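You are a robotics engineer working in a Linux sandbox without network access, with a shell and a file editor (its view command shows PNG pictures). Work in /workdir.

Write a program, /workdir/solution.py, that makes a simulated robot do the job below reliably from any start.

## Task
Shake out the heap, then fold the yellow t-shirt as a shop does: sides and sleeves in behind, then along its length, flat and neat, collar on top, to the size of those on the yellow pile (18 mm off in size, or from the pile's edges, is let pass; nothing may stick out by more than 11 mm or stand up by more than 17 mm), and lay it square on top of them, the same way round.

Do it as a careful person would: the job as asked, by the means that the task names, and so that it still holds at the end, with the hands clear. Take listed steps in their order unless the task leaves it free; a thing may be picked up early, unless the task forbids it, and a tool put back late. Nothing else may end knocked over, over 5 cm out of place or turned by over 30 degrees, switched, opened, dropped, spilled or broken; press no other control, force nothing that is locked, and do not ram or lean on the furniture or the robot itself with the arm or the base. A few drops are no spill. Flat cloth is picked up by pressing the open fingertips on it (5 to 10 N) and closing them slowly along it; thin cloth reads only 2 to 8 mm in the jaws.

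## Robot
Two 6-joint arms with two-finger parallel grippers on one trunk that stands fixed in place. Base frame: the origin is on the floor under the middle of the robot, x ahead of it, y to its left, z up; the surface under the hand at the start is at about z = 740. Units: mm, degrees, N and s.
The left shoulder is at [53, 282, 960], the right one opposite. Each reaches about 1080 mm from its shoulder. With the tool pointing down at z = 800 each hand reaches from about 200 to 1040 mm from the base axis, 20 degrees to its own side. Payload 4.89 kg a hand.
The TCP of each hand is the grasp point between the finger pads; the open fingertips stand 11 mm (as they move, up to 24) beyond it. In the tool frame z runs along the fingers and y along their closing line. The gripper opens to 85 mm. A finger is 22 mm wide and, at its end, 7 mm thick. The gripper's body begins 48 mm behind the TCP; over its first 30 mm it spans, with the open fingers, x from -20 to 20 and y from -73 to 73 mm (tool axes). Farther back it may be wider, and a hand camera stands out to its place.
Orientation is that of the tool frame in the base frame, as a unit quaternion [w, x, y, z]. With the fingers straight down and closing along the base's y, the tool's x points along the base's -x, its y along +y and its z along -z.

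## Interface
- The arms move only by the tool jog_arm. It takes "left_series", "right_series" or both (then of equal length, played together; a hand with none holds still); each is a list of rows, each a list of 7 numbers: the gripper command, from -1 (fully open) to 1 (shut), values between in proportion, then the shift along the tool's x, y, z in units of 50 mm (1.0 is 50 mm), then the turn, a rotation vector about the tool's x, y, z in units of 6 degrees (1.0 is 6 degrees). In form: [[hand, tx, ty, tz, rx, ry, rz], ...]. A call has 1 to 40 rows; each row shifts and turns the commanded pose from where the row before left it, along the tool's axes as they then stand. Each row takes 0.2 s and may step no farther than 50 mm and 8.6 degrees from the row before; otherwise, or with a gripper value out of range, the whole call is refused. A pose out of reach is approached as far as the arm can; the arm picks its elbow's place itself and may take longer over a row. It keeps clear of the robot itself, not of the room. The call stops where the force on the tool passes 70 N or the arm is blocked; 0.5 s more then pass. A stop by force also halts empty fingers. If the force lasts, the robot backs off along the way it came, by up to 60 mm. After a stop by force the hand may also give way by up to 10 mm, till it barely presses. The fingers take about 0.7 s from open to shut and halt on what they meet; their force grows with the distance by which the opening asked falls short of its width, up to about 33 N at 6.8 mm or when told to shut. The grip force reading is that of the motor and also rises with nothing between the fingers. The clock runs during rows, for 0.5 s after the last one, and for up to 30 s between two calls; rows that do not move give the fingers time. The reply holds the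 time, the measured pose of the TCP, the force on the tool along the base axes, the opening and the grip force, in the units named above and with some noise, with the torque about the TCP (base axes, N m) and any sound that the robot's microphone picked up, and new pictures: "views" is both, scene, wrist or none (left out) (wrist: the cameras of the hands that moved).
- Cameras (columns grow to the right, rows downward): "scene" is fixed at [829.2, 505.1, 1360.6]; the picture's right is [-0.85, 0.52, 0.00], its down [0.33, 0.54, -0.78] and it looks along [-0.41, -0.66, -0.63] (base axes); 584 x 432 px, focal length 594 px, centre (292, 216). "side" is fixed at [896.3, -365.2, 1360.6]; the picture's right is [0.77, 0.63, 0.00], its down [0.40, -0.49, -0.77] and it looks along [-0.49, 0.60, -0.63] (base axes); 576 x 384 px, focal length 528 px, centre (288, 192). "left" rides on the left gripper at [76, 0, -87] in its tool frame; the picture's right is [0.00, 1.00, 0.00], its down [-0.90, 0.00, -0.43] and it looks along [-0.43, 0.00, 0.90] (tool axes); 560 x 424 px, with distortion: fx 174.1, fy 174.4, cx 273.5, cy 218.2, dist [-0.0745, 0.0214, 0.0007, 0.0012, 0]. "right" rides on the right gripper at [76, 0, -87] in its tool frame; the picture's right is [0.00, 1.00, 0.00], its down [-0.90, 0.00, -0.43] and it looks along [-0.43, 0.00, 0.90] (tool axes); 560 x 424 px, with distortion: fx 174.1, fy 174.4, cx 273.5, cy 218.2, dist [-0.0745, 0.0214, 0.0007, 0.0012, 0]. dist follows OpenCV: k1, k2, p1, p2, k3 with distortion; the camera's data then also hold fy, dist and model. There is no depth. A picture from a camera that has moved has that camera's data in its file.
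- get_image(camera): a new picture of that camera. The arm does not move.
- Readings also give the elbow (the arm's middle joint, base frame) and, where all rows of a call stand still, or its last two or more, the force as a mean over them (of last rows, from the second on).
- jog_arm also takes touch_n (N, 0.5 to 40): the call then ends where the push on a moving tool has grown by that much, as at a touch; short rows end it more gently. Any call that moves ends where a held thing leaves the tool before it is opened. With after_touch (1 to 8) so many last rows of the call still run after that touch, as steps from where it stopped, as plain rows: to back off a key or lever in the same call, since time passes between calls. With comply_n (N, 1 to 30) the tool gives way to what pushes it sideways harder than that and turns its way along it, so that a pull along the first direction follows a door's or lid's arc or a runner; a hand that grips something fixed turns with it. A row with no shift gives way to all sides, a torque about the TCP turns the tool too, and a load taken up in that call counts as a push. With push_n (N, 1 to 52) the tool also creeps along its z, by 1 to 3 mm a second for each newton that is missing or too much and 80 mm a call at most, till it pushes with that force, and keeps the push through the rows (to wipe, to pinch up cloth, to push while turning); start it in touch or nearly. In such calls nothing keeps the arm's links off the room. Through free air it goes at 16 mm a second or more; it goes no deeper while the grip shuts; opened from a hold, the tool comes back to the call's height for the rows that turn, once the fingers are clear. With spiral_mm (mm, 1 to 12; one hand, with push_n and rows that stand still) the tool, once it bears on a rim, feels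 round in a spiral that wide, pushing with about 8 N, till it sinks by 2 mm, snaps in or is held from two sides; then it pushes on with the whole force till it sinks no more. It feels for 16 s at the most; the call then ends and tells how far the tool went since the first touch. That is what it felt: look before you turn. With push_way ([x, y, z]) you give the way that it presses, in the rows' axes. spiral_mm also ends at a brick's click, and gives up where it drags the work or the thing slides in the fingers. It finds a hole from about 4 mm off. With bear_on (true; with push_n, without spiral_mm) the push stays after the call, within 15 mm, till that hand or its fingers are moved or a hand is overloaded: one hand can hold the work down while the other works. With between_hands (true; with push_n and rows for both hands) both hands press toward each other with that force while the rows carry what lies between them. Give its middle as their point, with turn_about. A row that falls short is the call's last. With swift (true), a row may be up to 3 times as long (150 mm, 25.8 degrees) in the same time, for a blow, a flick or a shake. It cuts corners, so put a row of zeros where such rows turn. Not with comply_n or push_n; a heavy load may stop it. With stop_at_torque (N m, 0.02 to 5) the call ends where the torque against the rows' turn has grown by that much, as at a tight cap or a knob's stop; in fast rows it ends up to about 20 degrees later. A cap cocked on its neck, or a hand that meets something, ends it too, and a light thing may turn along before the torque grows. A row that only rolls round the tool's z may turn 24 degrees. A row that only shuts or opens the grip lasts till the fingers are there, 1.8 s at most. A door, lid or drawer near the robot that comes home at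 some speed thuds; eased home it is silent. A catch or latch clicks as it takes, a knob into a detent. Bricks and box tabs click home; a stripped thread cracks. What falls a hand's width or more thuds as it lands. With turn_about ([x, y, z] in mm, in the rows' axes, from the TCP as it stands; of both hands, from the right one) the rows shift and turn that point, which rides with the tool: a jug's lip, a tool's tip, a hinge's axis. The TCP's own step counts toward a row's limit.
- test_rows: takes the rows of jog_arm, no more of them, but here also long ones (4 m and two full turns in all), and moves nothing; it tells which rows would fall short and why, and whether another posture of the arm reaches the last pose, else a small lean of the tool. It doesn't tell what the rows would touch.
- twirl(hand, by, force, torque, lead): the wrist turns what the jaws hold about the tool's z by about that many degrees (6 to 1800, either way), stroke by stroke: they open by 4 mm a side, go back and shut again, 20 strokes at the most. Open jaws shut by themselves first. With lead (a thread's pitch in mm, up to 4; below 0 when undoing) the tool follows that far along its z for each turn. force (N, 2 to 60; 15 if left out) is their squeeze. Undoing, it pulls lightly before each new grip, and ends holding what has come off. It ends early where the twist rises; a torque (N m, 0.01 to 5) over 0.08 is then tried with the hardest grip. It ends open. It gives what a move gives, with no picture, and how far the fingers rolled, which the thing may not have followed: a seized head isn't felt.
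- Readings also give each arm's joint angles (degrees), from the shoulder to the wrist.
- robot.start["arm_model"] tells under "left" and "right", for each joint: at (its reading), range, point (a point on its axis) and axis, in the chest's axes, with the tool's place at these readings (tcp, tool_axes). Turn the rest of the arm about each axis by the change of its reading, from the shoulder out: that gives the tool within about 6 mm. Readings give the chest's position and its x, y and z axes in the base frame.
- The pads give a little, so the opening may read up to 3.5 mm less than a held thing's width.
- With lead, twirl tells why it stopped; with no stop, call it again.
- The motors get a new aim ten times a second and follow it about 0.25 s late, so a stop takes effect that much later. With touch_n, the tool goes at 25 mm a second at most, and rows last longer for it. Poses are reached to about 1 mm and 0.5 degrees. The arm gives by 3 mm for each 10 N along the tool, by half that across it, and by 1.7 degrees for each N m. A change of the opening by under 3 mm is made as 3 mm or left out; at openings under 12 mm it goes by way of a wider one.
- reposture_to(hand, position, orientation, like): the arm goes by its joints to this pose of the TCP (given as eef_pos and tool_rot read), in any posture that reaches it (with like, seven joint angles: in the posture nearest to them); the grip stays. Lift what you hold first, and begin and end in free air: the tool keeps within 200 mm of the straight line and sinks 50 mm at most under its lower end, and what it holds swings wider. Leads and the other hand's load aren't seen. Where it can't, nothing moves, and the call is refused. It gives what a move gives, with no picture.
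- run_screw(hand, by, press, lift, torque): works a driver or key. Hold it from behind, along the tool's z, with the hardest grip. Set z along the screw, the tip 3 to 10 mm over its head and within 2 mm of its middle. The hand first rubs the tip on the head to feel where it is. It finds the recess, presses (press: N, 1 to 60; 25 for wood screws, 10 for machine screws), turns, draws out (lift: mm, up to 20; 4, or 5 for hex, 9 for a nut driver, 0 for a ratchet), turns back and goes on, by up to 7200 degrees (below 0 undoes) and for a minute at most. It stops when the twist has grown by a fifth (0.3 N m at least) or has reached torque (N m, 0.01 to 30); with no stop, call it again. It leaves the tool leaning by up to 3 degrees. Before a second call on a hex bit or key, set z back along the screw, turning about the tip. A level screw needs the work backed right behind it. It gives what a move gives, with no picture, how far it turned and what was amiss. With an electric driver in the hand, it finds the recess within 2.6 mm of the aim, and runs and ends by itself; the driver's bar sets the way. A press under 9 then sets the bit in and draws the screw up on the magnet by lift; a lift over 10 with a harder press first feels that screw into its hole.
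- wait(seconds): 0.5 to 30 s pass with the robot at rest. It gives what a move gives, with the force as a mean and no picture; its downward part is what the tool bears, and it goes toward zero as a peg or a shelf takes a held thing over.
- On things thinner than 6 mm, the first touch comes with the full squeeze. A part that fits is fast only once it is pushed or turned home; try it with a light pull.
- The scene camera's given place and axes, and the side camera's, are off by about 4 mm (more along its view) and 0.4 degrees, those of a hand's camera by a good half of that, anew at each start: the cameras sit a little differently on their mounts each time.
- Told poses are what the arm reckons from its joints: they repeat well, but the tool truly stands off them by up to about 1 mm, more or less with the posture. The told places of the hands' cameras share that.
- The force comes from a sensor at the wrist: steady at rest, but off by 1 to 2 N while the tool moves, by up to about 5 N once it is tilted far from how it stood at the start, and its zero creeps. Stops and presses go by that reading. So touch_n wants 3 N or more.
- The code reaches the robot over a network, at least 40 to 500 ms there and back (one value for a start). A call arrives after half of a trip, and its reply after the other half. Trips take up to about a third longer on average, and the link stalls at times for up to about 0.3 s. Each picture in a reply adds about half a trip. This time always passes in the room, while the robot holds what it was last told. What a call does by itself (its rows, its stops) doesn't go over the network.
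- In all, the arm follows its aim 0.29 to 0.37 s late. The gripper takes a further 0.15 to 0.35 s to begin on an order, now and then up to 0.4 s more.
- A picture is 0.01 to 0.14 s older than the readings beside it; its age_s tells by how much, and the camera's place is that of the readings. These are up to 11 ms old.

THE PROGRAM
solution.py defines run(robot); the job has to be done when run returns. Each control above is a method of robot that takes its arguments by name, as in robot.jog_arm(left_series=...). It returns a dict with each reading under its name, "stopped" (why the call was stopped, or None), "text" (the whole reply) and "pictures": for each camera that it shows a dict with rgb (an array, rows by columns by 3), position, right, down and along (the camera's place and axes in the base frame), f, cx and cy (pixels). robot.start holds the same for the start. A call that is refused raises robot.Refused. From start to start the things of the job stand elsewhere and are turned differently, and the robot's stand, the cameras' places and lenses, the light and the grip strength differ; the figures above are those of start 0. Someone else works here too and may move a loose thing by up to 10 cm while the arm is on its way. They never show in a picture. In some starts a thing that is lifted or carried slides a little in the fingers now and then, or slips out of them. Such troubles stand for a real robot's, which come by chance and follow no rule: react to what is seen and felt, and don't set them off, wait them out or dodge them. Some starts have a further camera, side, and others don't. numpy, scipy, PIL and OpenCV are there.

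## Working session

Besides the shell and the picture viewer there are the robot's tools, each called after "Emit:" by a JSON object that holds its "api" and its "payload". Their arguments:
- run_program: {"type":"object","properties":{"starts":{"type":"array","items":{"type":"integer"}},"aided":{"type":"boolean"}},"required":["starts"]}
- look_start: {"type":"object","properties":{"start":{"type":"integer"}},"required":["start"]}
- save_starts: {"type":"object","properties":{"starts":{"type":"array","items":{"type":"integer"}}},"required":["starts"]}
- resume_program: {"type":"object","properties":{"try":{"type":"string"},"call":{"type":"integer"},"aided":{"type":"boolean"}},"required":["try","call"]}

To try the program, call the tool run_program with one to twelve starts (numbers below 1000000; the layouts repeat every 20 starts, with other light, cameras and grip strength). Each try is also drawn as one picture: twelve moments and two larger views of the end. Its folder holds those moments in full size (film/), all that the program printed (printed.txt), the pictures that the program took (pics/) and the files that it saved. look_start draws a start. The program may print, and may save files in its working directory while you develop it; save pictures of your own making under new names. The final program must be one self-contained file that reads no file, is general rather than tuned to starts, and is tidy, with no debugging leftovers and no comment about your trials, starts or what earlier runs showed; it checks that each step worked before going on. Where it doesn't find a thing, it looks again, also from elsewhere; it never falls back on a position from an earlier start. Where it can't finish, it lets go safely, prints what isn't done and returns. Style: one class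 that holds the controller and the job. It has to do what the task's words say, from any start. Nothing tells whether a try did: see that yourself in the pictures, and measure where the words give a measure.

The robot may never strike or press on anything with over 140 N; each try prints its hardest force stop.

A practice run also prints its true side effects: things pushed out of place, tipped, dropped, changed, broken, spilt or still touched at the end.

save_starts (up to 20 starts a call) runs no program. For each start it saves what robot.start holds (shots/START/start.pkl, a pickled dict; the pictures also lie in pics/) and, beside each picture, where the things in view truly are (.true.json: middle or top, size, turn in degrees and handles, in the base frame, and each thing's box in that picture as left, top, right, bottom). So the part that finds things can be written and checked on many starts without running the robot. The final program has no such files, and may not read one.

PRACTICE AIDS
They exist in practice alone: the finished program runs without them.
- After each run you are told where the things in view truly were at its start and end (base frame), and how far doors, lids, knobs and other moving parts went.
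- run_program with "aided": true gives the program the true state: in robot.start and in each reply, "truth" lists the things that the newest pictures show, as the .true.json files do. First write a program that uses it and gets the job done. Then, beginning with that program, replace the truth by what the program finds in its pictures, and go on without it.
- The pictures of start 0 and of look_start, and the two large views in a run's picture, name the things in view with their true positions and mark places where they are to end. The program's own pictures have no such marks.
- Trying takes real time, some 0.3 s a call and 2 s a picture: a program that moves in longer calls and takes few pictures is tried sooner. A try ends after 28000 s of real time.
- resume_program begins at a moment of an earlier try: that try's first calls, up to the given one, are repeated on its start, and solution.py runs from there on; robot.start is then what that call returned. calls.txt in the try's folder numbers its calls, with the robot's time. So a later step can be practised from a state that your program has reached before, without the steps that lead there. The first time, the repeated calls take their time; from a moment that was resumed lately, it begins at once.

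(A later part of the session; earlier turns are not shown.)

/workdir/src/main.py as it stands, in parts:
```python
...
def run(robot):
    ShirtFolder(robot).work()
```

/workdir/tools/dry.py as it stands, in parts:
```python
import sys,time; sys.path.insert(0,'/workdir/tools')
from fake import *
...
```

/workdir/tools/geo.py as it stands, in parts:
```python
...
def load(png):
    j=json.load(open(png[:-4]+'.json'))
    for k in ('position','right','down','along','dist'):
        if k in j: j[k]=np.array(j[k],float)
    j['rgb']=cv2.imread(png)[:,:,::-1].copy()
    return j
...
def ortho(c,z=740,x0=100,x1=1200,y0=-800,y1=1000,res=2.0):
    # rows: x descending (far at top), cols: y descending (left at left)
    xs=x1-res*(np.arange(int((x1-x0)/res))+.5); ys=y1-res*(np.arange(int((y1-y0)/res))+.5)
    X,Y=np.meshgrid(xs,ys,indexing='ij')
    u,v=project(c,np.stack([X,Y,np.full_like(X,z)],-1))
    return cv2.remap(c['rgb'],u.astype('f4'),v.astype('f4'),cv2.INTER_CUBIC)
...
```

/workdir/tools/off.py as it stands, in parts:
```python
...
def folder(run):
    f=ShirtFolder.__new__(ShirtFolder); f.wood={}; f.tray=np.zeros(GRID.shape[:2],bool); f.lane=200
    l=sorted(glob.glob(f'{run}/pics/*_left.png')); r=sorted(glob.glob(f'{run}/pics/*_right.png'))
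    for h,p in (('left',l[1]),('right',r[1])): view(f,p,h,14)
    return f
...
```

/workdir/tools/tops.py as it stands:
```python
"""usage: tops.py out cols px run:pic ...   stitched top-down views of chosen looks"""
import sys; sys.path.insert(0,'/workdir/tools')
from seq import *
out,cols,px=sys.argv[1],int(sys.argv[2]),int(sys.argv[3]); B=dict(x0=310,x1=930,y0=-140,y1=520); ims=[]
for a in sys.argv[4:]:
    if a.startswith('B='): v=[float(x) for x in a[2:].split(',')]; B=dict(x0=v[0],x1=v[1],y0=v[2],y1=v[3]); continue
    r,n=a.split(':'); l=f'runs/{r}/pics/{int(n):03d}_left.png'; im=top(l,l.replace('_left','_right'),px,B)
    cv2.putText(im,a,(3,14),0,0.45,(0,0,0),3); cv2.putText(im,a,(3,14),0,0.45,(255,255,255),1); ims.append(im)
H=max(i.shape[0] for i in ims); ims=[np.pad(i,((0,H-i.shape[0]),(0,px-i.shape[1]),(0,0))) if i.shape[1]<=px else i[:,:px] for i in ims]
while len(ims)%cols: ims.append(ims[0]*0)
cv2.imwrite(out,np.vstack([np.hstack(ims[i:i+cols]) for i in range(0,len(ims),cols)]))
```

View /workdir/tmp/m.png

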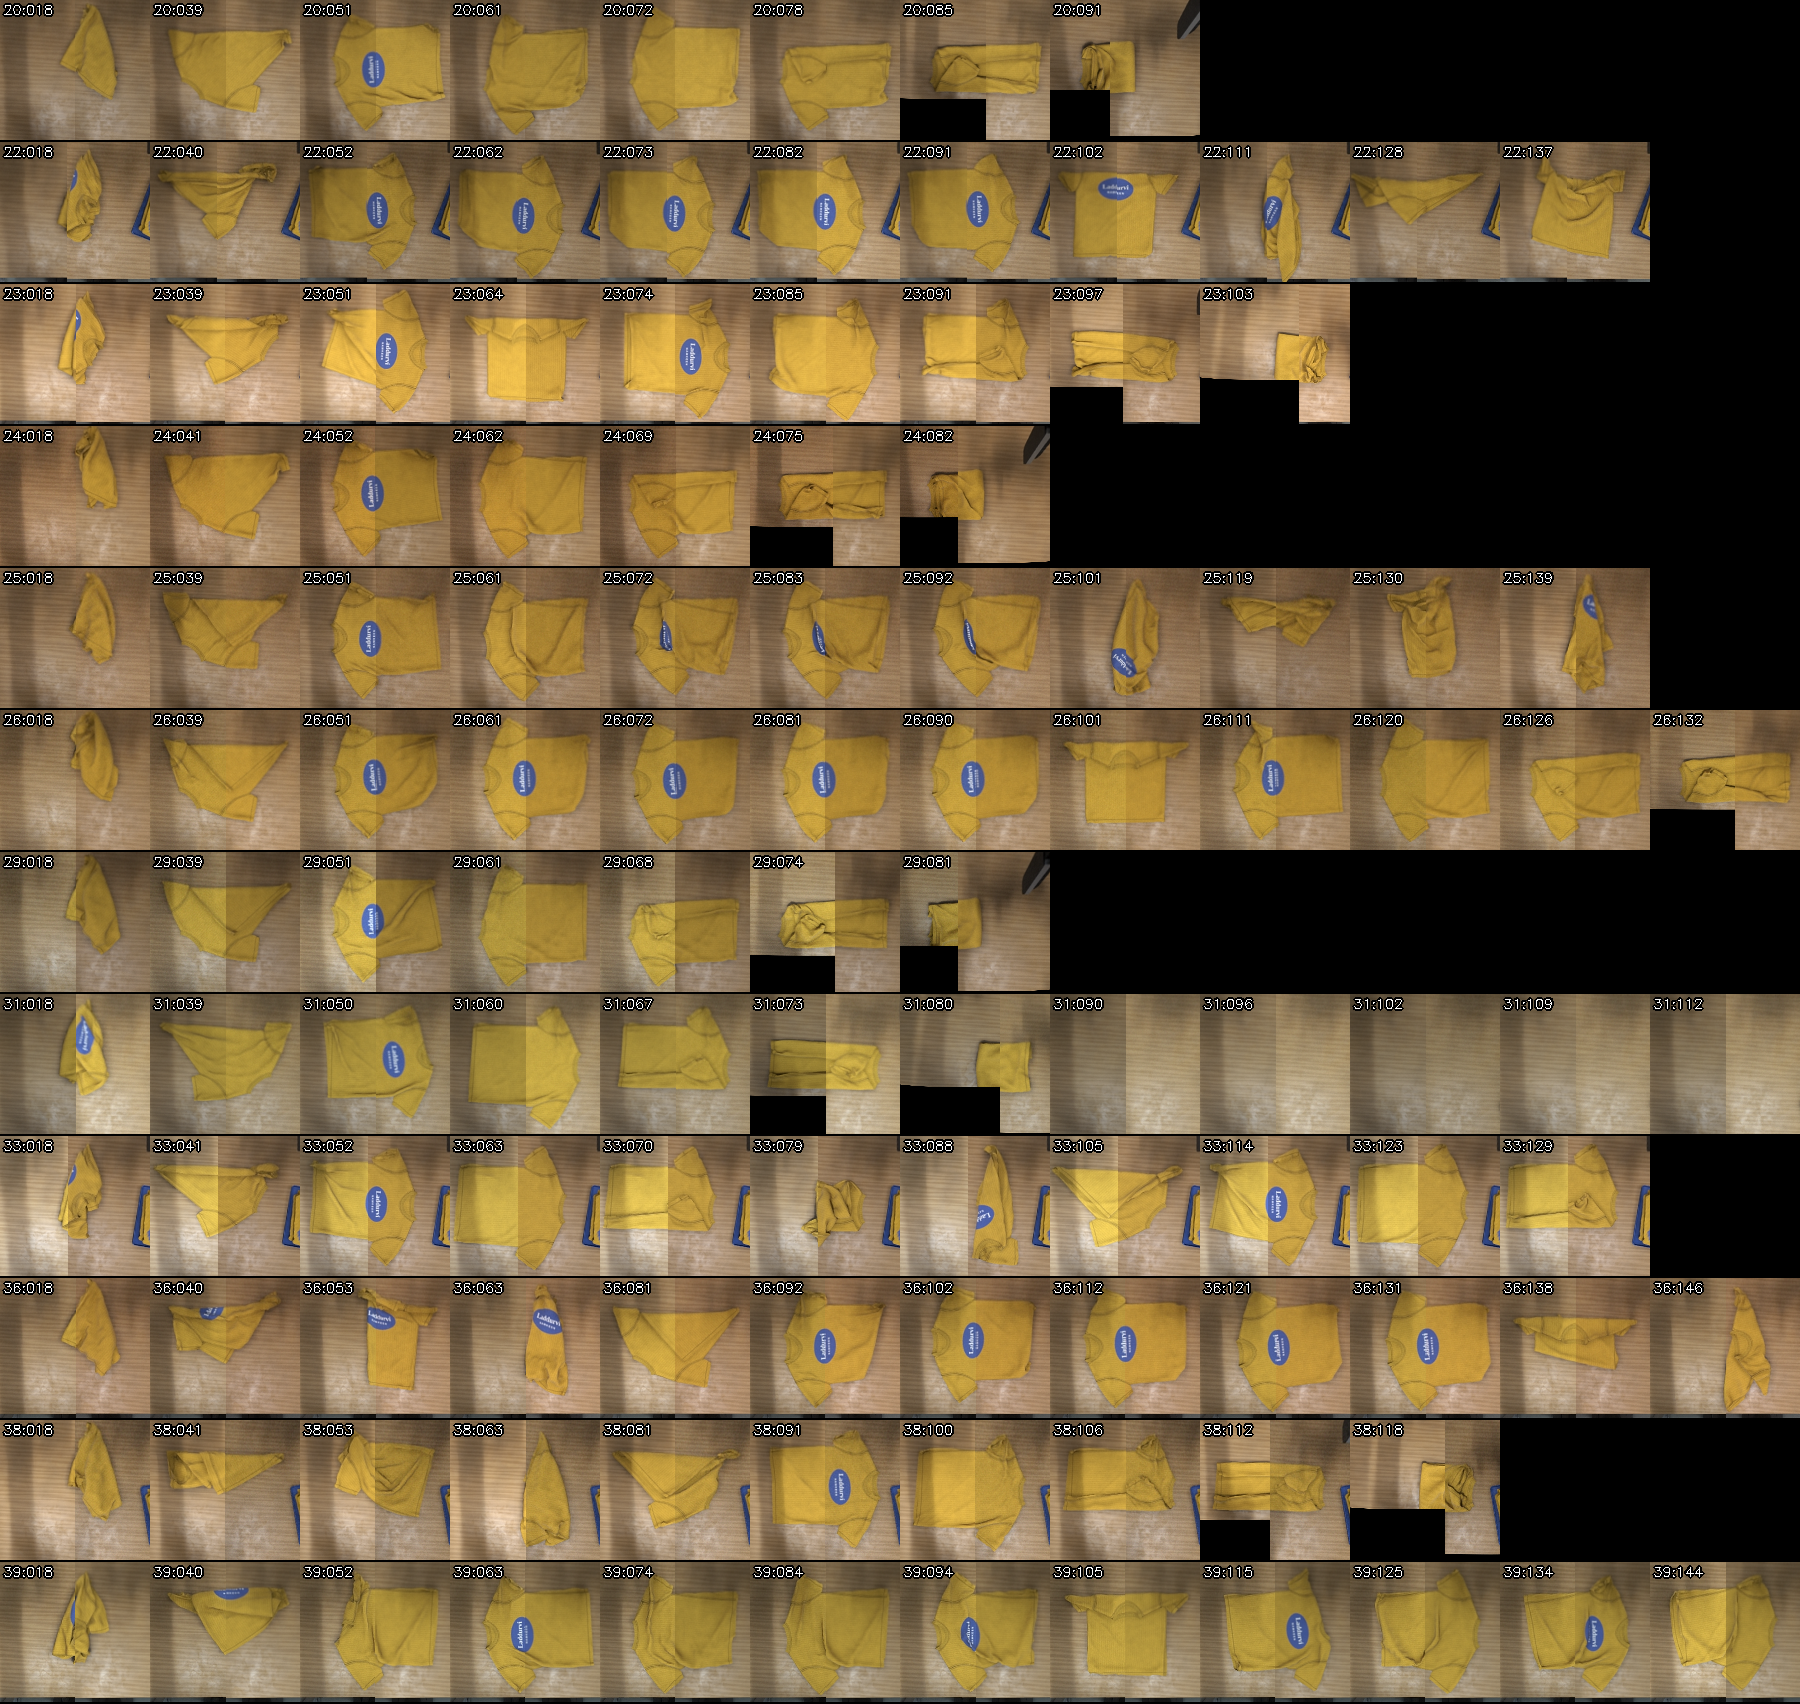

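```bash
cd /workdir && for s in 20 23 24 26 29 31 33 38; do echo "--- $s"; grep -E "measure_pile" runs/021_start$s/log.txt | head -1 | cut -c1-200; grep -E "side_errors|measure_packet|DONE|^pat|PATTED|PILE|look_at_folded" runs/021_start$s/log.txt | cut -c1-330; grep -A2 -E "> fold_length|> stack" runs/021_start$s/log.txt | grep pinch | cut -c1-200; done; ls runs/021_start24 runs/021_start24/film
```

```text
--- 20
[t=10 c5] < measure_pile {'middle': [451.0, -323.0], 'turn': -12.84, 'length': 238.14, 'width': 209.99} 
[t=192 c54] < side_errors [[101.0, 156.0, 72.0, 67.0, 61.0], [-13.0, -12.0, -8.0, -5.0, -3.0]] 
[t=208 c59] < look_at_folded {} {'own_corners': [[675.0, -94.0, 756.0], [535.0, -80.0, 746.0], [678.0, 265.0, 762.0], [577.0, 277.0, 758.0]], 'neck': [627.0, 377.0, 742.0], 'top_z': 770.0, 'lies_open': 0.53, 'corners': [[538.0, 368.0, 750.0], [526.0, -74.0, 746.0], [739.0, -85.0, 755.0], [717.0, 356.0, 753.0]]}
[t=208 c59] < side_errors [[-5.0, -2.0, 2.0, 7.0, 7.0], [-11.0, -12.0, -8.0, -7.0, -5.0]] 
[t=227 c64] < look_at_folded {} {'own_corners': [[680.0, 381.0, 763.0], [531.0, 349.0, 777.0], [680.0, 268.0, 758.0], [577.0, 277.0, 753.0]], 'neck': [627.0, 376.0, 742.0], 'top_z': 785.0, 'lies_open': 0.27, 'corners': [[522.0, 355.0, 774.0], [534.0, 146.0, 751.0], [737.0, 158.0, 759.0], [712.0, 375.0, 771.0]]}
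[t=227 c64] < measure_packet {'middle': [629.0, 261.0], 'turn': -88.85, 'length': 230.11, 'width': 214.08, 'grips': [[711.0, 149.0], [553.0, 145.0]]} 
DONE t=264 {'own_corners': [[568.0, -221.0, 777.0], [499.0, -452.0, 773.0], [483.0, -297.0, 794.0], [483.0, -367.0, 801.0]], 'neck': [558.0, -351.0, 787.0], 'top_z': 818.0, 'lies_open': 0.31, 'corners': [[312.0, -390.0, 808.0], [526.0, -450.0, 798.0], [568.0, -221.0, 777.0], [360.0, -197.0, 797.0]]}
pat -100 50 [365.0, -251.0, 49.0]
pat -100 -50 [342.0, -349.0, 48.0]
pat 0 0 [451.0, -324.0, 49.0]
PATTED {'own_corners': [[568.0, -220.0, 777.0], [499.0, -452.0, 773.0], [485.0, -297.0, 792.0], [484.0, -368.0, 799.0]], 'neck': [558.0, -351.0, 787.0], 'top_z': 814.0, 'lies_open': 0.32, 'corners': [[308.0, -390.0, 800.0], [526.0, -450.0, 798.0], [568.0, -220.0, 777.0], [345.0, -202.0, 798.0]]}
PILE {'name': 'folded yellow t-shirt', 'centre': [449.0, -319.0, 775.0], 'size': [215.0, 244.0, 21.0], 'yaw': -102.0, 'tilt': 0, 'foot_top_z': [765.0, 785.0]}
[t=215 c61] < pinch None w 2.7 4.9 aim [705.0, -64.0, 7.0] [552.0, -53.0, 7.0] 
[t=236 c66] < pinch None w 6.8 7.3 aim [709.0, 186.0, 8.0] [553.0, 180.0, 8.0] 
--- 23
[t=10 c5] < measure_pile {'middle': [587.0, -295.0], 'turn': -22.33, 'length': 239.96, 'width': 208.98} 
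[t=235 c65] < side_errors [[73.0, 150.0, 70.0, 67.0, 62.0], [-9.0, -10.0, -8.0, -4.0, -12.0]] 
[t=252 c70] < look_at_folded {} {'own_corners': [[535.0, 423.0, 744.0], [677.0, 425.0, 767.0], [559.0, 83.0, 765.0], [648.0, 78.0, 757.0]], 'neck': [594.0, -30.0, 742.0], 'top_z': 776.0, 'lies_open': 0.49, 'corners': [[515.0, -17.0, 747.0], [676.0, -32.0, 755.0], [719.0, 419.0, 755.0], [528.0, 426.0, 750.0]]}
[t=252 c70] < side_errors [[-17.0, -11.0, -7.0, -8.0, -12.0], [-4.0, -7.0, -6.0, -5.0, -9.0]] 
[t=269 c75] < look_at_folded {} {'own_corners': [[502.0, -1.0, 786.0], [637.0, -39.0, 756.0], [558.0, 82.0, 758.0], [649.0, 77.0, 753.0]], 'neck': [593.0, -30.0, 742.0], 'top_z': 790.0, 'lies_open': 0.25, 'corners': [[505.0, -10.0, 745.0], [678.0, -34.0, 748.0], [712.0, 180.0, 744.0], [520.0, 197.0, 750.0]]}
[t=269 c75] < measure_packet {'middle': [600.0, 76.0], 'turn': 83.69, 'length': 224.63, 'width': 201.86, 'grips': [[539.0, 192.0], [687.0, 180.0]]} 
DONE t=308 {'own_corners': [[707.0, -215.0, 790.0], [634.0, -391.0, 791.0], [607.0, -268.0, 792.0], [586.0, -339.0, 798.0]], 'neck': [666.0, -336.0, 787.0], 'top_z': 824.0, 'lies_open': 0.27, 'corners': [[440.0, -334.0, 816.0], [608.0, -425.0, 799.0], [707.0, -215.0, 790.0], [510.0, -168.0, 815.0]]}
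pat -100 50 [514.0, -211.0, 49.0]
pat -100 -50 [476.0, -304.0, 48.0]
pat 0 0 [588.0, -296.0, 50.0]
PATTED {'own_corners': [[707.0, -215.0, 789.0], [634.0, -391.0, 791.0], [610.0, -265.0, 792.0], [587.0, -340.0, 795.0]], 'neck': [666.0, -336.0, 787.0], 'top_z': 824.0, 'lies_open': 0.27, 'corners': [[433.0, -333.0, 807.0], [608.0, -425.0, 798.0], [707.0, -215.0, 789.0], [508.0, -164.0, 803.0]]}
PILE {'name': 'folded yellow t-shirt', 'centre': [589.0, -294.0, 775.0], 'size': [215.0, 244.0, 21.0], 'yaw': -111.0, 'tilt': 0, 'foot_top_z': [765.0, 785.0]}
[t=259 c72] < pinch None w 3.6 3.6 aim [691.0, 396.0, 7.0] [561.0, 389.0, 9.0] 
[t=278 c77] < pinch None w 7.9 7.9 aim [535.0, 157.0, 10.0] [683.0, 146.0, 8.0] 
--- 24
[t=10 c5] < measure_pile {'middle': [567.0, -414.0], 'turn': 4.87, 'length': 237.22, 'width': 209.5} 
[t=164 c47] < side_errors [[79.0, 156.0, 61.0, 63.0, 56.0], [-6.0, -5.0, -2.0, 1.0, 0.0]] 
[t=180 c52] < look_at_folded {} {'own_corners': [[694.0, -70.0, 747.0], [531.0, -49.0, 762.0], [655.0, 267.0, 767.0], [578.0, 279.0, 759.0]], 'neck': [615.0, 381.0, 742.0], 'top_z': 776.0, 'lies_open': 0.51, 'corners': [[527.0, 366.0, 750.0], [531.0, -72.0, 744.0], [730.0, -80.0, 748.0], [706.0, 378.0, 750.0]]}
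[t=180 c52] < side_errors [[-7.0, -7.0, -10.0, -3.0, -6.0], [-8.0, -7.0, -4.0, 1.0, -2.0]] 
[t=196 c57] < look_at_folded {} {'own_corners': [[682.0, 367.0, 756.0], [530.0, 356.0, 758.0], [660.0, 270.0, 760.0], [578.0, 282.0, 755.0]], 'neck': [614.0, 383.0, 742.0], 'top_z': 789.0, 'lies_open': 0.27, 'corners': [[521.0, 364.0, 752.0], [516.0, 164.0, 771.0], [723.0, 158.0, 755.0], [706.0, 381.0, 748.0]]}
[t=196 c57] < measure_packet {'middle': [618.0, 266.0], 'turn': -90.58, 'length': 234.36, 'width': 201.58, 'grips': [[694.0, 155.0], [544.0, 153.0]]} 
DONE t=236 {'own_corners': [[620.0, -320.0, 787.0], [623.0, -506.0, 792.0], [592.0, -385.0, 792.0], [597.0, -436.0, 806.0]], 'neck': [680.0, -400.0, 787.0], 'top_z': 823.0, 'lies_open': 0.3, 'corners': [[434.0, -323.0, 812.0], [454.0, -529.0, 803.0], [670.0, -511.0, 789.0], [663.0, -309.0, 790.0]]}
pat -100 50 [463.0, -373.0, 48.0]
pat -100 -50 [471.0, -473.0, 49.0]
pat 0 0 [567.0, -414.0, 50.0]
PATTED {'own_corners': [[620.0, -320.0, 787.0], [623.0, -506.0, 791.0], [595.0, -381.0, 790.0], [598.0, -435.0, 798.0]], 'neck': [679.0, -400.0, 787.0], 'top_z': 822.0, 'lies_open': 0.3, 'corners': [[433.0, -323.0, 810.0], [451.0, -528.0, 799.0], [670.0, -512.0, 790.0], [664.0, -309.0, 792.0]]}
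PILE {'name': 'folded yellow t-shirt', 'centre': [562.0, -413.0, 775.0], 'size': [215.0, 244.0, 21.0], 'yaw': -84.0, 'tilt': 0, 'foot_top_z': [765.0, 785.0]}
[t=187 c54] < pinch None w 5.2 3.6 aim [698.0, -50.0, 5.0] [556.0, -35.0, 5.0] 
[t=206 c59] < pinch None w 8.0 8.8 aim [692.0, 191.0, 8.0] [545.0, 186.0, 9.0] 
--- 26
[t=10 c5] < measure_pile {'middle': [564.0, -323.0], 'turn': 20.71, 'length': 235.79, 'width': 209.72} 
[t=344 c92] < side_errors [[80.0, 152.0, 63.0, 69.0, 59.0], [-10.0, -7.0, -5.0, -1.0, 0.0]] 
[t=362 c97] < look_at_folded {} {'own_corners': [[681.0, -91.0, 746.0], [540.0, -86.0, 750.0], [654.0, 268.0, 772.0], [561.0, 264.0, 754.0]], 'neck': [614.0, 380.0, 742.0], 'top_z': 777.0, 'lies_open': 0.53, 'corners': [[522.0, 363.0, 748.0], [521.0, -79.0, 743.0], [743.0, -90.0, 743.0], [697.0, 378.0, 749.0]]}
[t=362 c97] < side_errors [[-14.0, -10.0, -12.0, -4.0, 4.0], [-10.0, -9.0, -6.0, -2.0, 0.0]] 
[t=379 c102] < look_at_folded {} {'own_corners': [[672.0, 380.0, 762.0], [532.0, 340.0, 769.0], [657.0, 273.0, 766.0], [560.0, 265.0, 751.0]], 'neck': [614.0, 380.0, 742.0], 'top_z': 786.0, 'lies_open': 0.27, 'corners': [[521.0, 363.0, 746.0], [526.0, 152.0, 748.0], [722.0, 163.0, 770.0], [713.0, 368.0, 763.0]]}
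[t=379 c102] < measure_packet {'middle': [619.0, 259.0], 'turn': -86.11, 'length': 231.56, 'width': 212.1, 'grips': [[701.0, 152.0], [553.0, 145.0]]} 
PILE {'name': 'folded yellow t-shirt', 'centre': [561.0, -320.0, 775.0], 'size': [215.0, 244.0, 21.0], 'yaw': -69.0, 'tilt': 0, 'foot_top_z': [765.0, 785.0]}
[t=369 c99] < pinch None w 3.6 3.9 aim [709.0, -60.0, 5.0] [553.0, -53.0, 6.0] 
[t=390 c104] < pinch None w 8.4 10.5 aim [699.0, 185.0, 9.0] [552.0, 177.0, 10.0] 
--- 29
[t=9 c5] < measure_pile {'middle': [512.0, -321.0], 'turn': -12.51, 'length': 236.38, 'width': 208.61} 
[t=168 c46] < side_errors [[101.0, 139.0, 63.0, 65.0, 60.0], [-12.0, -7.0, -3.0, -3.0, -1.0]] 
[t=184 c51] < look_at_folded {} {'own_corners': [[661.0, -84.0, 757.0], [552.0, -68.0, 754.0], [640.0, 278.0, 762.0], [566.0, 270.0, 752.0]], 'neck': [616.0, 383.0, 742.0], 'top_z': 777.0, 'lies_open': 0.52, 'corners': [[516.0, 371.0, 747.0], [508.0, -83.0, 751.0], [724.0, -88.0, 744.0], [688.0, 354.0, 759.0]]}
[t=184 c51] < side_errors [[-13.0, -11.0, -9.0, 1.0, 6.0], [-10.0, -5.0, -1.0, -3.0, -2.0]] 
[t=201 c56] < look_at_folded {} {'own_corners': [[648.0, 397.0, 745.0], [539.0, 387.0, 750.0], [640.0, 279.0, 759.0], [566.0, 272.0, 750.0]], 'neck': [616.0, 382.0, 742.0], 'top_z': 781.0, 'lies_open': 0.27, 'corners': [[499.0, 386.0, 761.0], [518.0, 162.0, 756.0], [712.0, 168.0, 752.0], [700.0, 393.0, 745.0]]}
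[t=201 c56] < measure_packet {'middle': [605.0, 279.0], 'turn': -87.07, 'length': 236.59, 'width': 205.43, 'grips': [[686.0, 166.0], [537.0, 162.0]]} 
DONE t=239 {'own_corners': [[616.0, -250.0, 794.0], [563.0, -425.0, 795.0], [534.0, -298.0, 790.0], [517.0, -341.0, 800.0]], 'neck': [610.0, -315.0, 795.0], 'top_z': 832.0, 'lies_open': 0.28, 'corners': [[369.0, -388.0, 805.0], [558.0, -445.0, 793.0], [615.0, -223.0, 791.0], [402.0, -200.0, 806.0]]}
pat -100 50 [425.0, -250.0, 49.0]
pat -100 -50 [404.0, -349.0, 48.0]
pat 0 0 [512.0, -322.0, 49.0]
PATTED {'own_corners': [[617.0, -250.0, 794.0], [563.0, -426.0, 793.0], [535.0, -299.0, 790.0], [519.0, -340.0, 800.0]], 'neck': [610.0, -315.0, 793.0], 'top_z': 832.0, 'lies_open': 0.29, 'corners': [[368.0, -387.0, 797.0], [558.0, -447.0, 792.0], [615.0, -223.0, 791.0], [397.0, -197.0, 798.0]]}
PILE {'name': 'folded yellow t-shirt', 'centre': [510.0, -320.0, 775.0], 'size': [215.0, 244.0, 21.0], 'yaw': -102.0, 'tilt': 0, 'foot_top_z': [765.0, 785.0]}
[t=191 c53] < pinch None w 2.9 5.0 aim [695.0, -61.0, 4.0] [539.0, -47.0, 5.0] 
[t=212 c58] < pinch None w 7.9 7.6 aim [683.0, 202.0, 7.0] [536.0, 195.0, 8.0] 
--- 31
[t=10 c5] < measure_pile {'middle': [434.0, -337.0], 'turn': 14.39, 'length': 241.03, 'width': 212.56} 
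[t=161 c46] < side_errors [[75.0, 151.0, 66.0, 65.0, 67.0], [-9.0, -9.0, -6.0, -3.0, -1.0]] 
[t=177 c51] < look_at_folded {} {'own_corners': [[569.0, 436.0, 751.0], [670.0, 420.0, 754.0], [573.0, 74.0, 758.0], [659.0, 72.0, 747.0]], 'neck': [605.0, -40.0, 742.0], 'top_z': 770.0, 'lies_open': 0.54, 'corners': [[514.0, -28.0, 747.0], [698.0, -39.0, 752.0], [726.0, 428.0, 747.0], [522.0, 441.0, 749.0]]}
[t=177 c51] < side_errors [[-15.0, -12.0, -8.0, -6.0, -4.0], [-7.0, -7.0, -6.0, -3.0, -3.0]] 
[t=194 c56] < look_at_folded {} {'own_corners': [[546.0, -46.0, 754.0], [656.0, -56.0, 752.0], [572.0, 74.0, 754.0], [659.0, 72.0, 747.0]], 'neck': [605.0, -40.0, 742.0], 'top_z': 783.0, 'lies_open': 0.27, 'corners': [[510.0, -52.0, 755.0], [709.0, -54.0, 764.0], [712.0, 174.0, 744.0], [520.0, 179.0, 753.0]]}
[t=194 c56] < measure_packet {'middle': [606.0, 64.0], 'turn': 85.91, 'length': 238.3, 'width': 208.9, 'grips': [[539.0, 179.0], [692.0, 173.0]]} 
DONE t=289 {'own_corners': [[477.0, -167.0, 749.0], [494.0, -312.0, 791.0], [398.0, -217.0, 790.0], [406.0, -284.0, 794.0]], 'neck': [492.0, -216.0, 788.0], 'top_z': 822.0, 'lies_open': 0.26, 'corners': [[253.0, -200.0, 747.0], [299.0, -370.0, 804.0], [507.0, -314.0, 803.0], [462.0, -142.0, 748.0]]}
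pat -100 50 [325.0, -313.0, 48.0]
pat -100 -50 [349.0, -410.0, 45.0]
pat 0 0 [434.0, -337.0, 45.0]
PATTED {'own_corners': [[476.0, -167.0, 749.0], [495.0, -313.0, 792.0], [397.0, -217.0, 790.0], [405.0, -283.0, 795.0]], 'neck': [492.0, -215.0, 788.0], 'top_z': 821.0, 'lies_open': 0.26, 'corners': [[253.0, -200.0, 746.0], [299.0, -372.0, 800.0], [495.0, -334.0, 788.0], [462.0, -142.0, 748.0]]}
PILE {'name': 'folded yellow t-shirt', 'centre': [428.0, -315.0, 775.0], 'size': [215.0, 244.0, 21.0], 'yaw': -78.0, 'tilt': 0, 'foot_top_z': [765.0, 785.0]}
[t=184 c53] < pinch None w 3.2 4.0 aim [696.0, 397.0, 6.0] [552.0, 408.0, 6.0] 
[t=203 c58] < pinch None w 7.6 6.8 aim [536.0, 146.0, 9.0] [687.0, 139.0, 8.0] 
--- 33
[t=12 c5] < measure_pile {'middle': [558.0, -202.0], 'turn': -8.99, 'length': 237.22, 'width': 209.3} 
[t=188 c47] < side_errors [[93.0, 150.0, 65.0, 63.0, 69.0], [-6.0, -7.0, -6.0, -2.0, 3.0]] 
[t=395 c94] < side_errors [[95.0, 151.0, 70.0, 65.0, 63.0], [-8.0, -6.0, -1.0, 0.0, 3.0]] 
PILE {'name': 'folded yellow t-shirt', 'centre': [562.0, -200.0, 775.0], 'size': [215.0, 244.0, 21.0], 'yaw': -98.0, 'tilt': 0, 'foot_top_z': [765.0, 785.0]}
--- 38
[t=11 c5] < measure_pile {'middle': [520.0, -239.0], 'turn': 8.81, 'length': 236.7, 'width': 209.06} 
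[t=294 c76] < side_errors [[83.0, 114.0, 65.0, 70.0, 67.0], [-19.0, -17.0, -15.0, -9.0, -6.0]] 
[t=312 c81] < look_at_folded {} {'own_corners': [[577.0, 457.0, 747.0], [692.0, 423.0, 745.0], [596.0, 63.0, 762.0], [662.0, 109.0, 755.0]], 'neck': [605.0, -19.0, 742.0], 'top_z': 772.0, 'lies_open': 0.53, 'corners': [[531.0, 463.0, 744.0], [534.0, -12.0, 744.0], [717.0, -13.0, 751.0], [739.0, 445.0, 744.0]]}
[t=312 c81] < side_errors [[3.0, 6.0, 9.0, 6.0, 5.0], [-15.0, -13.0, -16.0, -13.0, -10.0]] 
[t=329 c86] < look_at_folded {} {'own_corners': [[576.0, 39.0, 761.0], [679.0, 3.0, 767.0], [597.0, 60.0, 755.0], [663.0, 111.0, 753.0]], 'neck': [603.0, -16.0, 742.0], 'top_z': 795.0, 'lies_open': 0.27, 'corners': [[526.0, -4.0, 748.0], [716.0, -12.0, 747.0], [737.0, 195.0, 761.0], [529.0, 212.0, 750.0]]}
[t=329 c86] < measure_packet {'middle': [629.0, 98.0], 'turn': 87.29, 'length': 229.54, 'width': 205.56, 'grips': [[560.0, 215.0], [710.0, 205.0]]} 
DONE t=368 {'own_corners': [[574.0, -126.0, 787.0], [600.0, -297.0, 789.0], [558.0, -234.0, 793.0], [540.0, -265.0, 810.0]], 'neck': [630.0, -210.0, 787.0], 'top_z': 828.0, 'lies_open': 0.29, 'corners': [[392.0, -159.0, 809.0], [422.0, -359.0, 806.0], [634.0, -330.0, 780.0], [612.0, -125.0, 803.0]]}
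PILE {'name': 'folded yellow t-shirt', 'centre': [515.0, -237.0, 775.0], 'size': [215.0, 244.0, 21.0], 'yaw': -80.0, 'tilt': 0, 'foot_top_z': [765.0, 785.0]}
[t=319 c83] < pinch None w 4.8 2.0 aim [709.0, 406.0, 6.0] [567.0, 418.0, 8.0] 
[t=339 c88] < pinch None w 7.1 8.3 aim [559.0, 182.0, 9.0] [709.0, 174.0, 8.0] 
runs/021_start24:
calls.txt
film
film.png
log.txt
pics
printed.txt
solution.py

runs/021_start24/film:
00_0s.png
01_19s.png
02_32s.png
03_52s.png
04_73s.png
05_95s.png
06_111s.png
07_134s.png
08_160s.png
09_192s.png
10_216s.png
11_252s.png
```

View /workdir/runs/021_start24/film.png

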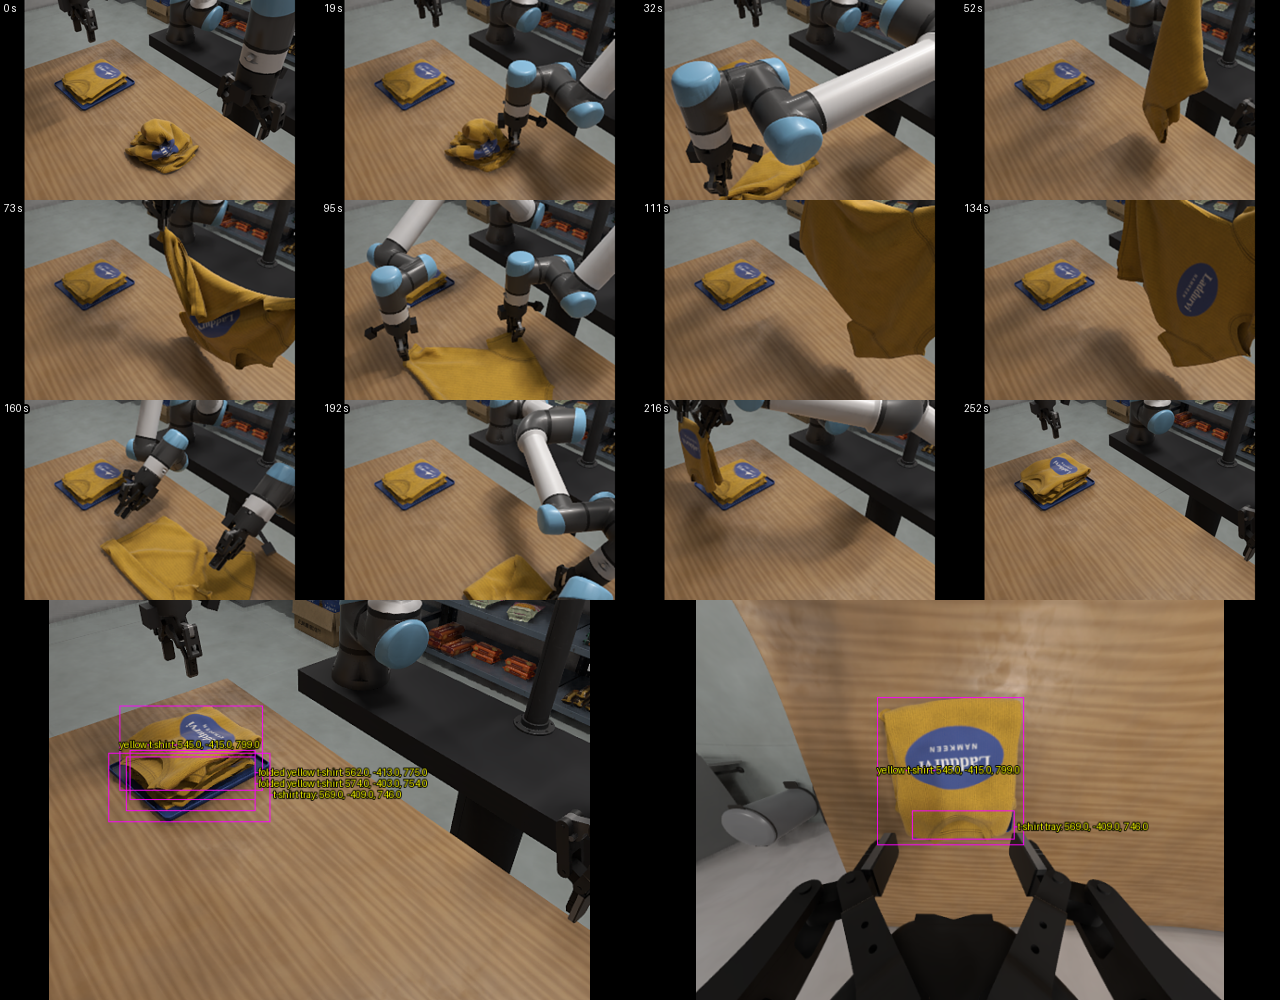

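```bash
cd /workdir && cat > tools/ends.py <<'EOF'
"""usage: ends.py out run... : scene crop of the end, and top-down wrist views of the packet and the pile"""
import sys,glob,re,ast; sys.path.insert(0,'/workdir/tools')
from geo import *
rows=[]
for r in sys.argv[2:]:
    d='runs/'+r; log=open(d+'/log.txt').read()
    m=re.findall(r"< measure_pile (\{.*\})",log); p=ast.literal_eval(m[0]); c=np.array(p['middle'])
    film=cv2.imread(sorted(glob.glob(d+'/film/*.png'))[-1])
    cam=load(d+'/pics/000_scene.png') if glob.glob(d+'/pics/000_scene.png') else load(f"shots/{int(r.split('start')[1])%20}/pics/000_scene.png")
    ray=np.r_[c,790]-np.array(cam['position']); z=ray@cam['along']; k=film.shape[1]/cam['rgb'].shape[1]
    u,v=k*(cam['f']*(ray@cam['right'])/z+cam['cx']),k*(cam['f']*(ray@cam['down'])/z+cam['cy']); h=k*cam['f']*200/z
    M=np.array([[150/h,0,150-u*150/h],[0,150/h,150-v*150/h]]); ims=[cv2.warpAffine(film,M,(300,300),flags=cv2.INTER_CUBIC)]
    cv2.putText(ims[0],r,(3,14),0,0.5,(255,255,255),1)
    B=dict(x0=c[0]-180,x1=c[0]+180,y0=c[1]-180,y1=c[1]+180,res=1.2)
    pics=[q for q in sorted(glob.glob(d+'/pics/*_right.png'))]
    near=[q for q in pics[6:] if np.linalg.norm(np.array(load(q)['position'])[:2]-c)<200]
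    for q in near[:4]:
        im=ortho(load(q),z=805,**B)[:300,:300,::-1].copy()
        t=np.radians(p['turn']); a=np.array([np.cos(t),np.sin(t)]); l=np.array([-a[1],a[0]])
        P=[c+sa*122*a+sl*107.5*l for sa,sl in ((1,1),(1,-1),(-1,-1),(-1,1))]
        cv2.polylines(im,[np.array([[(B['y1']-q[1])/1.2,(B['x1']-q[0])/1.2] for q in P],np.int32)],True,(255,255,255),1); ims.append(im)
    while len(ims)<5: ims.append(ims[0]*0)
    rows.append(np.hstack(ims))
cv2.imwrite(sys.argv[1],np.vstack(rows))
EOF
python3 tools/ends.py tmp/m.png 021_start{20,23,24,29,38}
```

```text
(no output)
```

View /workdir/tmp/m.png

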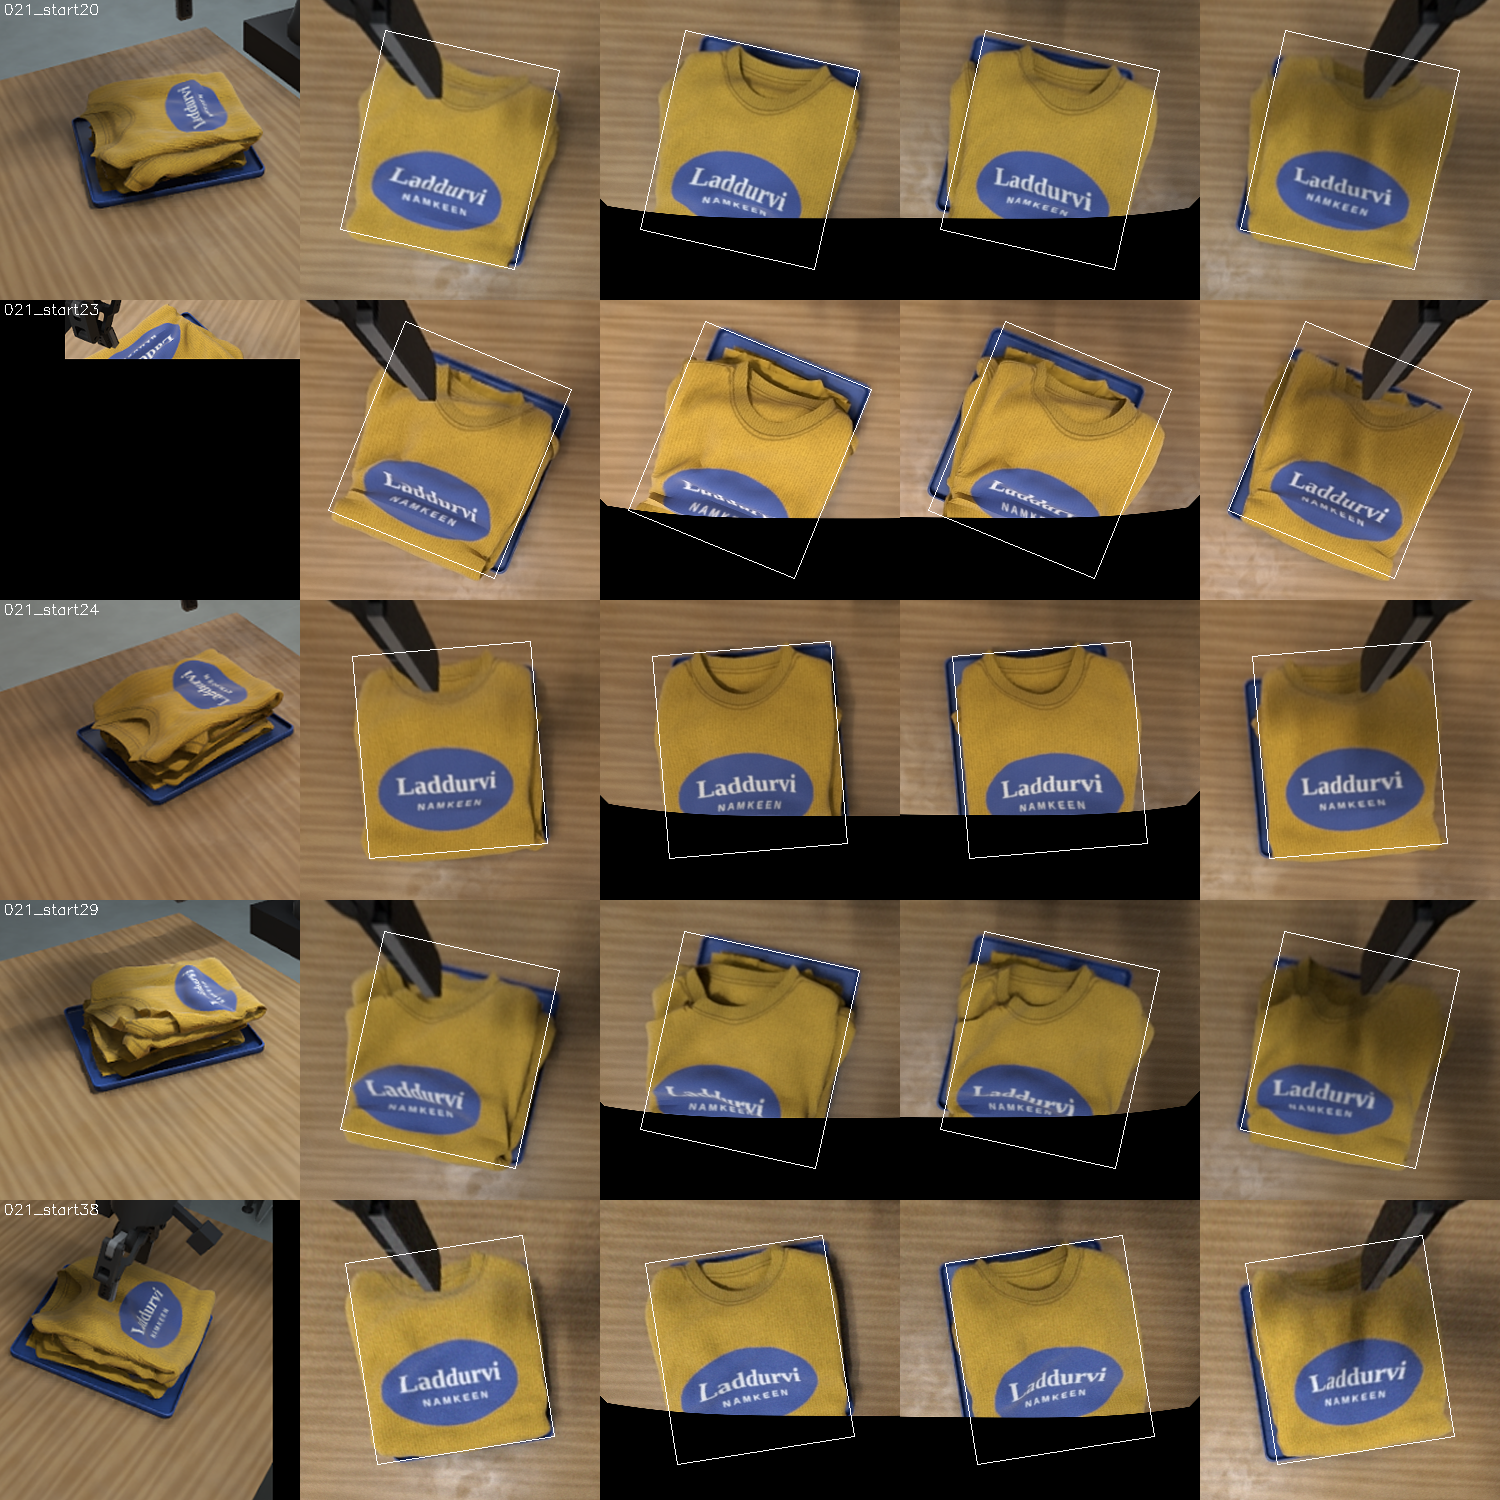

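```bash
cd /workdir && python3 tools/tops.py tmp/m.png 4 450 B=330,900,-120,480 021_start20:72 021_start20:78 021_start20:85 021_start20:91 021_start24:62 021_start24:69 021_start24:75 021_start24:82 021_start29:61 021_start29:68 021_start29:74 021_start29:81 021_start31:60 021_start31:67 021_start31:73 021_start31:80
```

```text
(no output)
```

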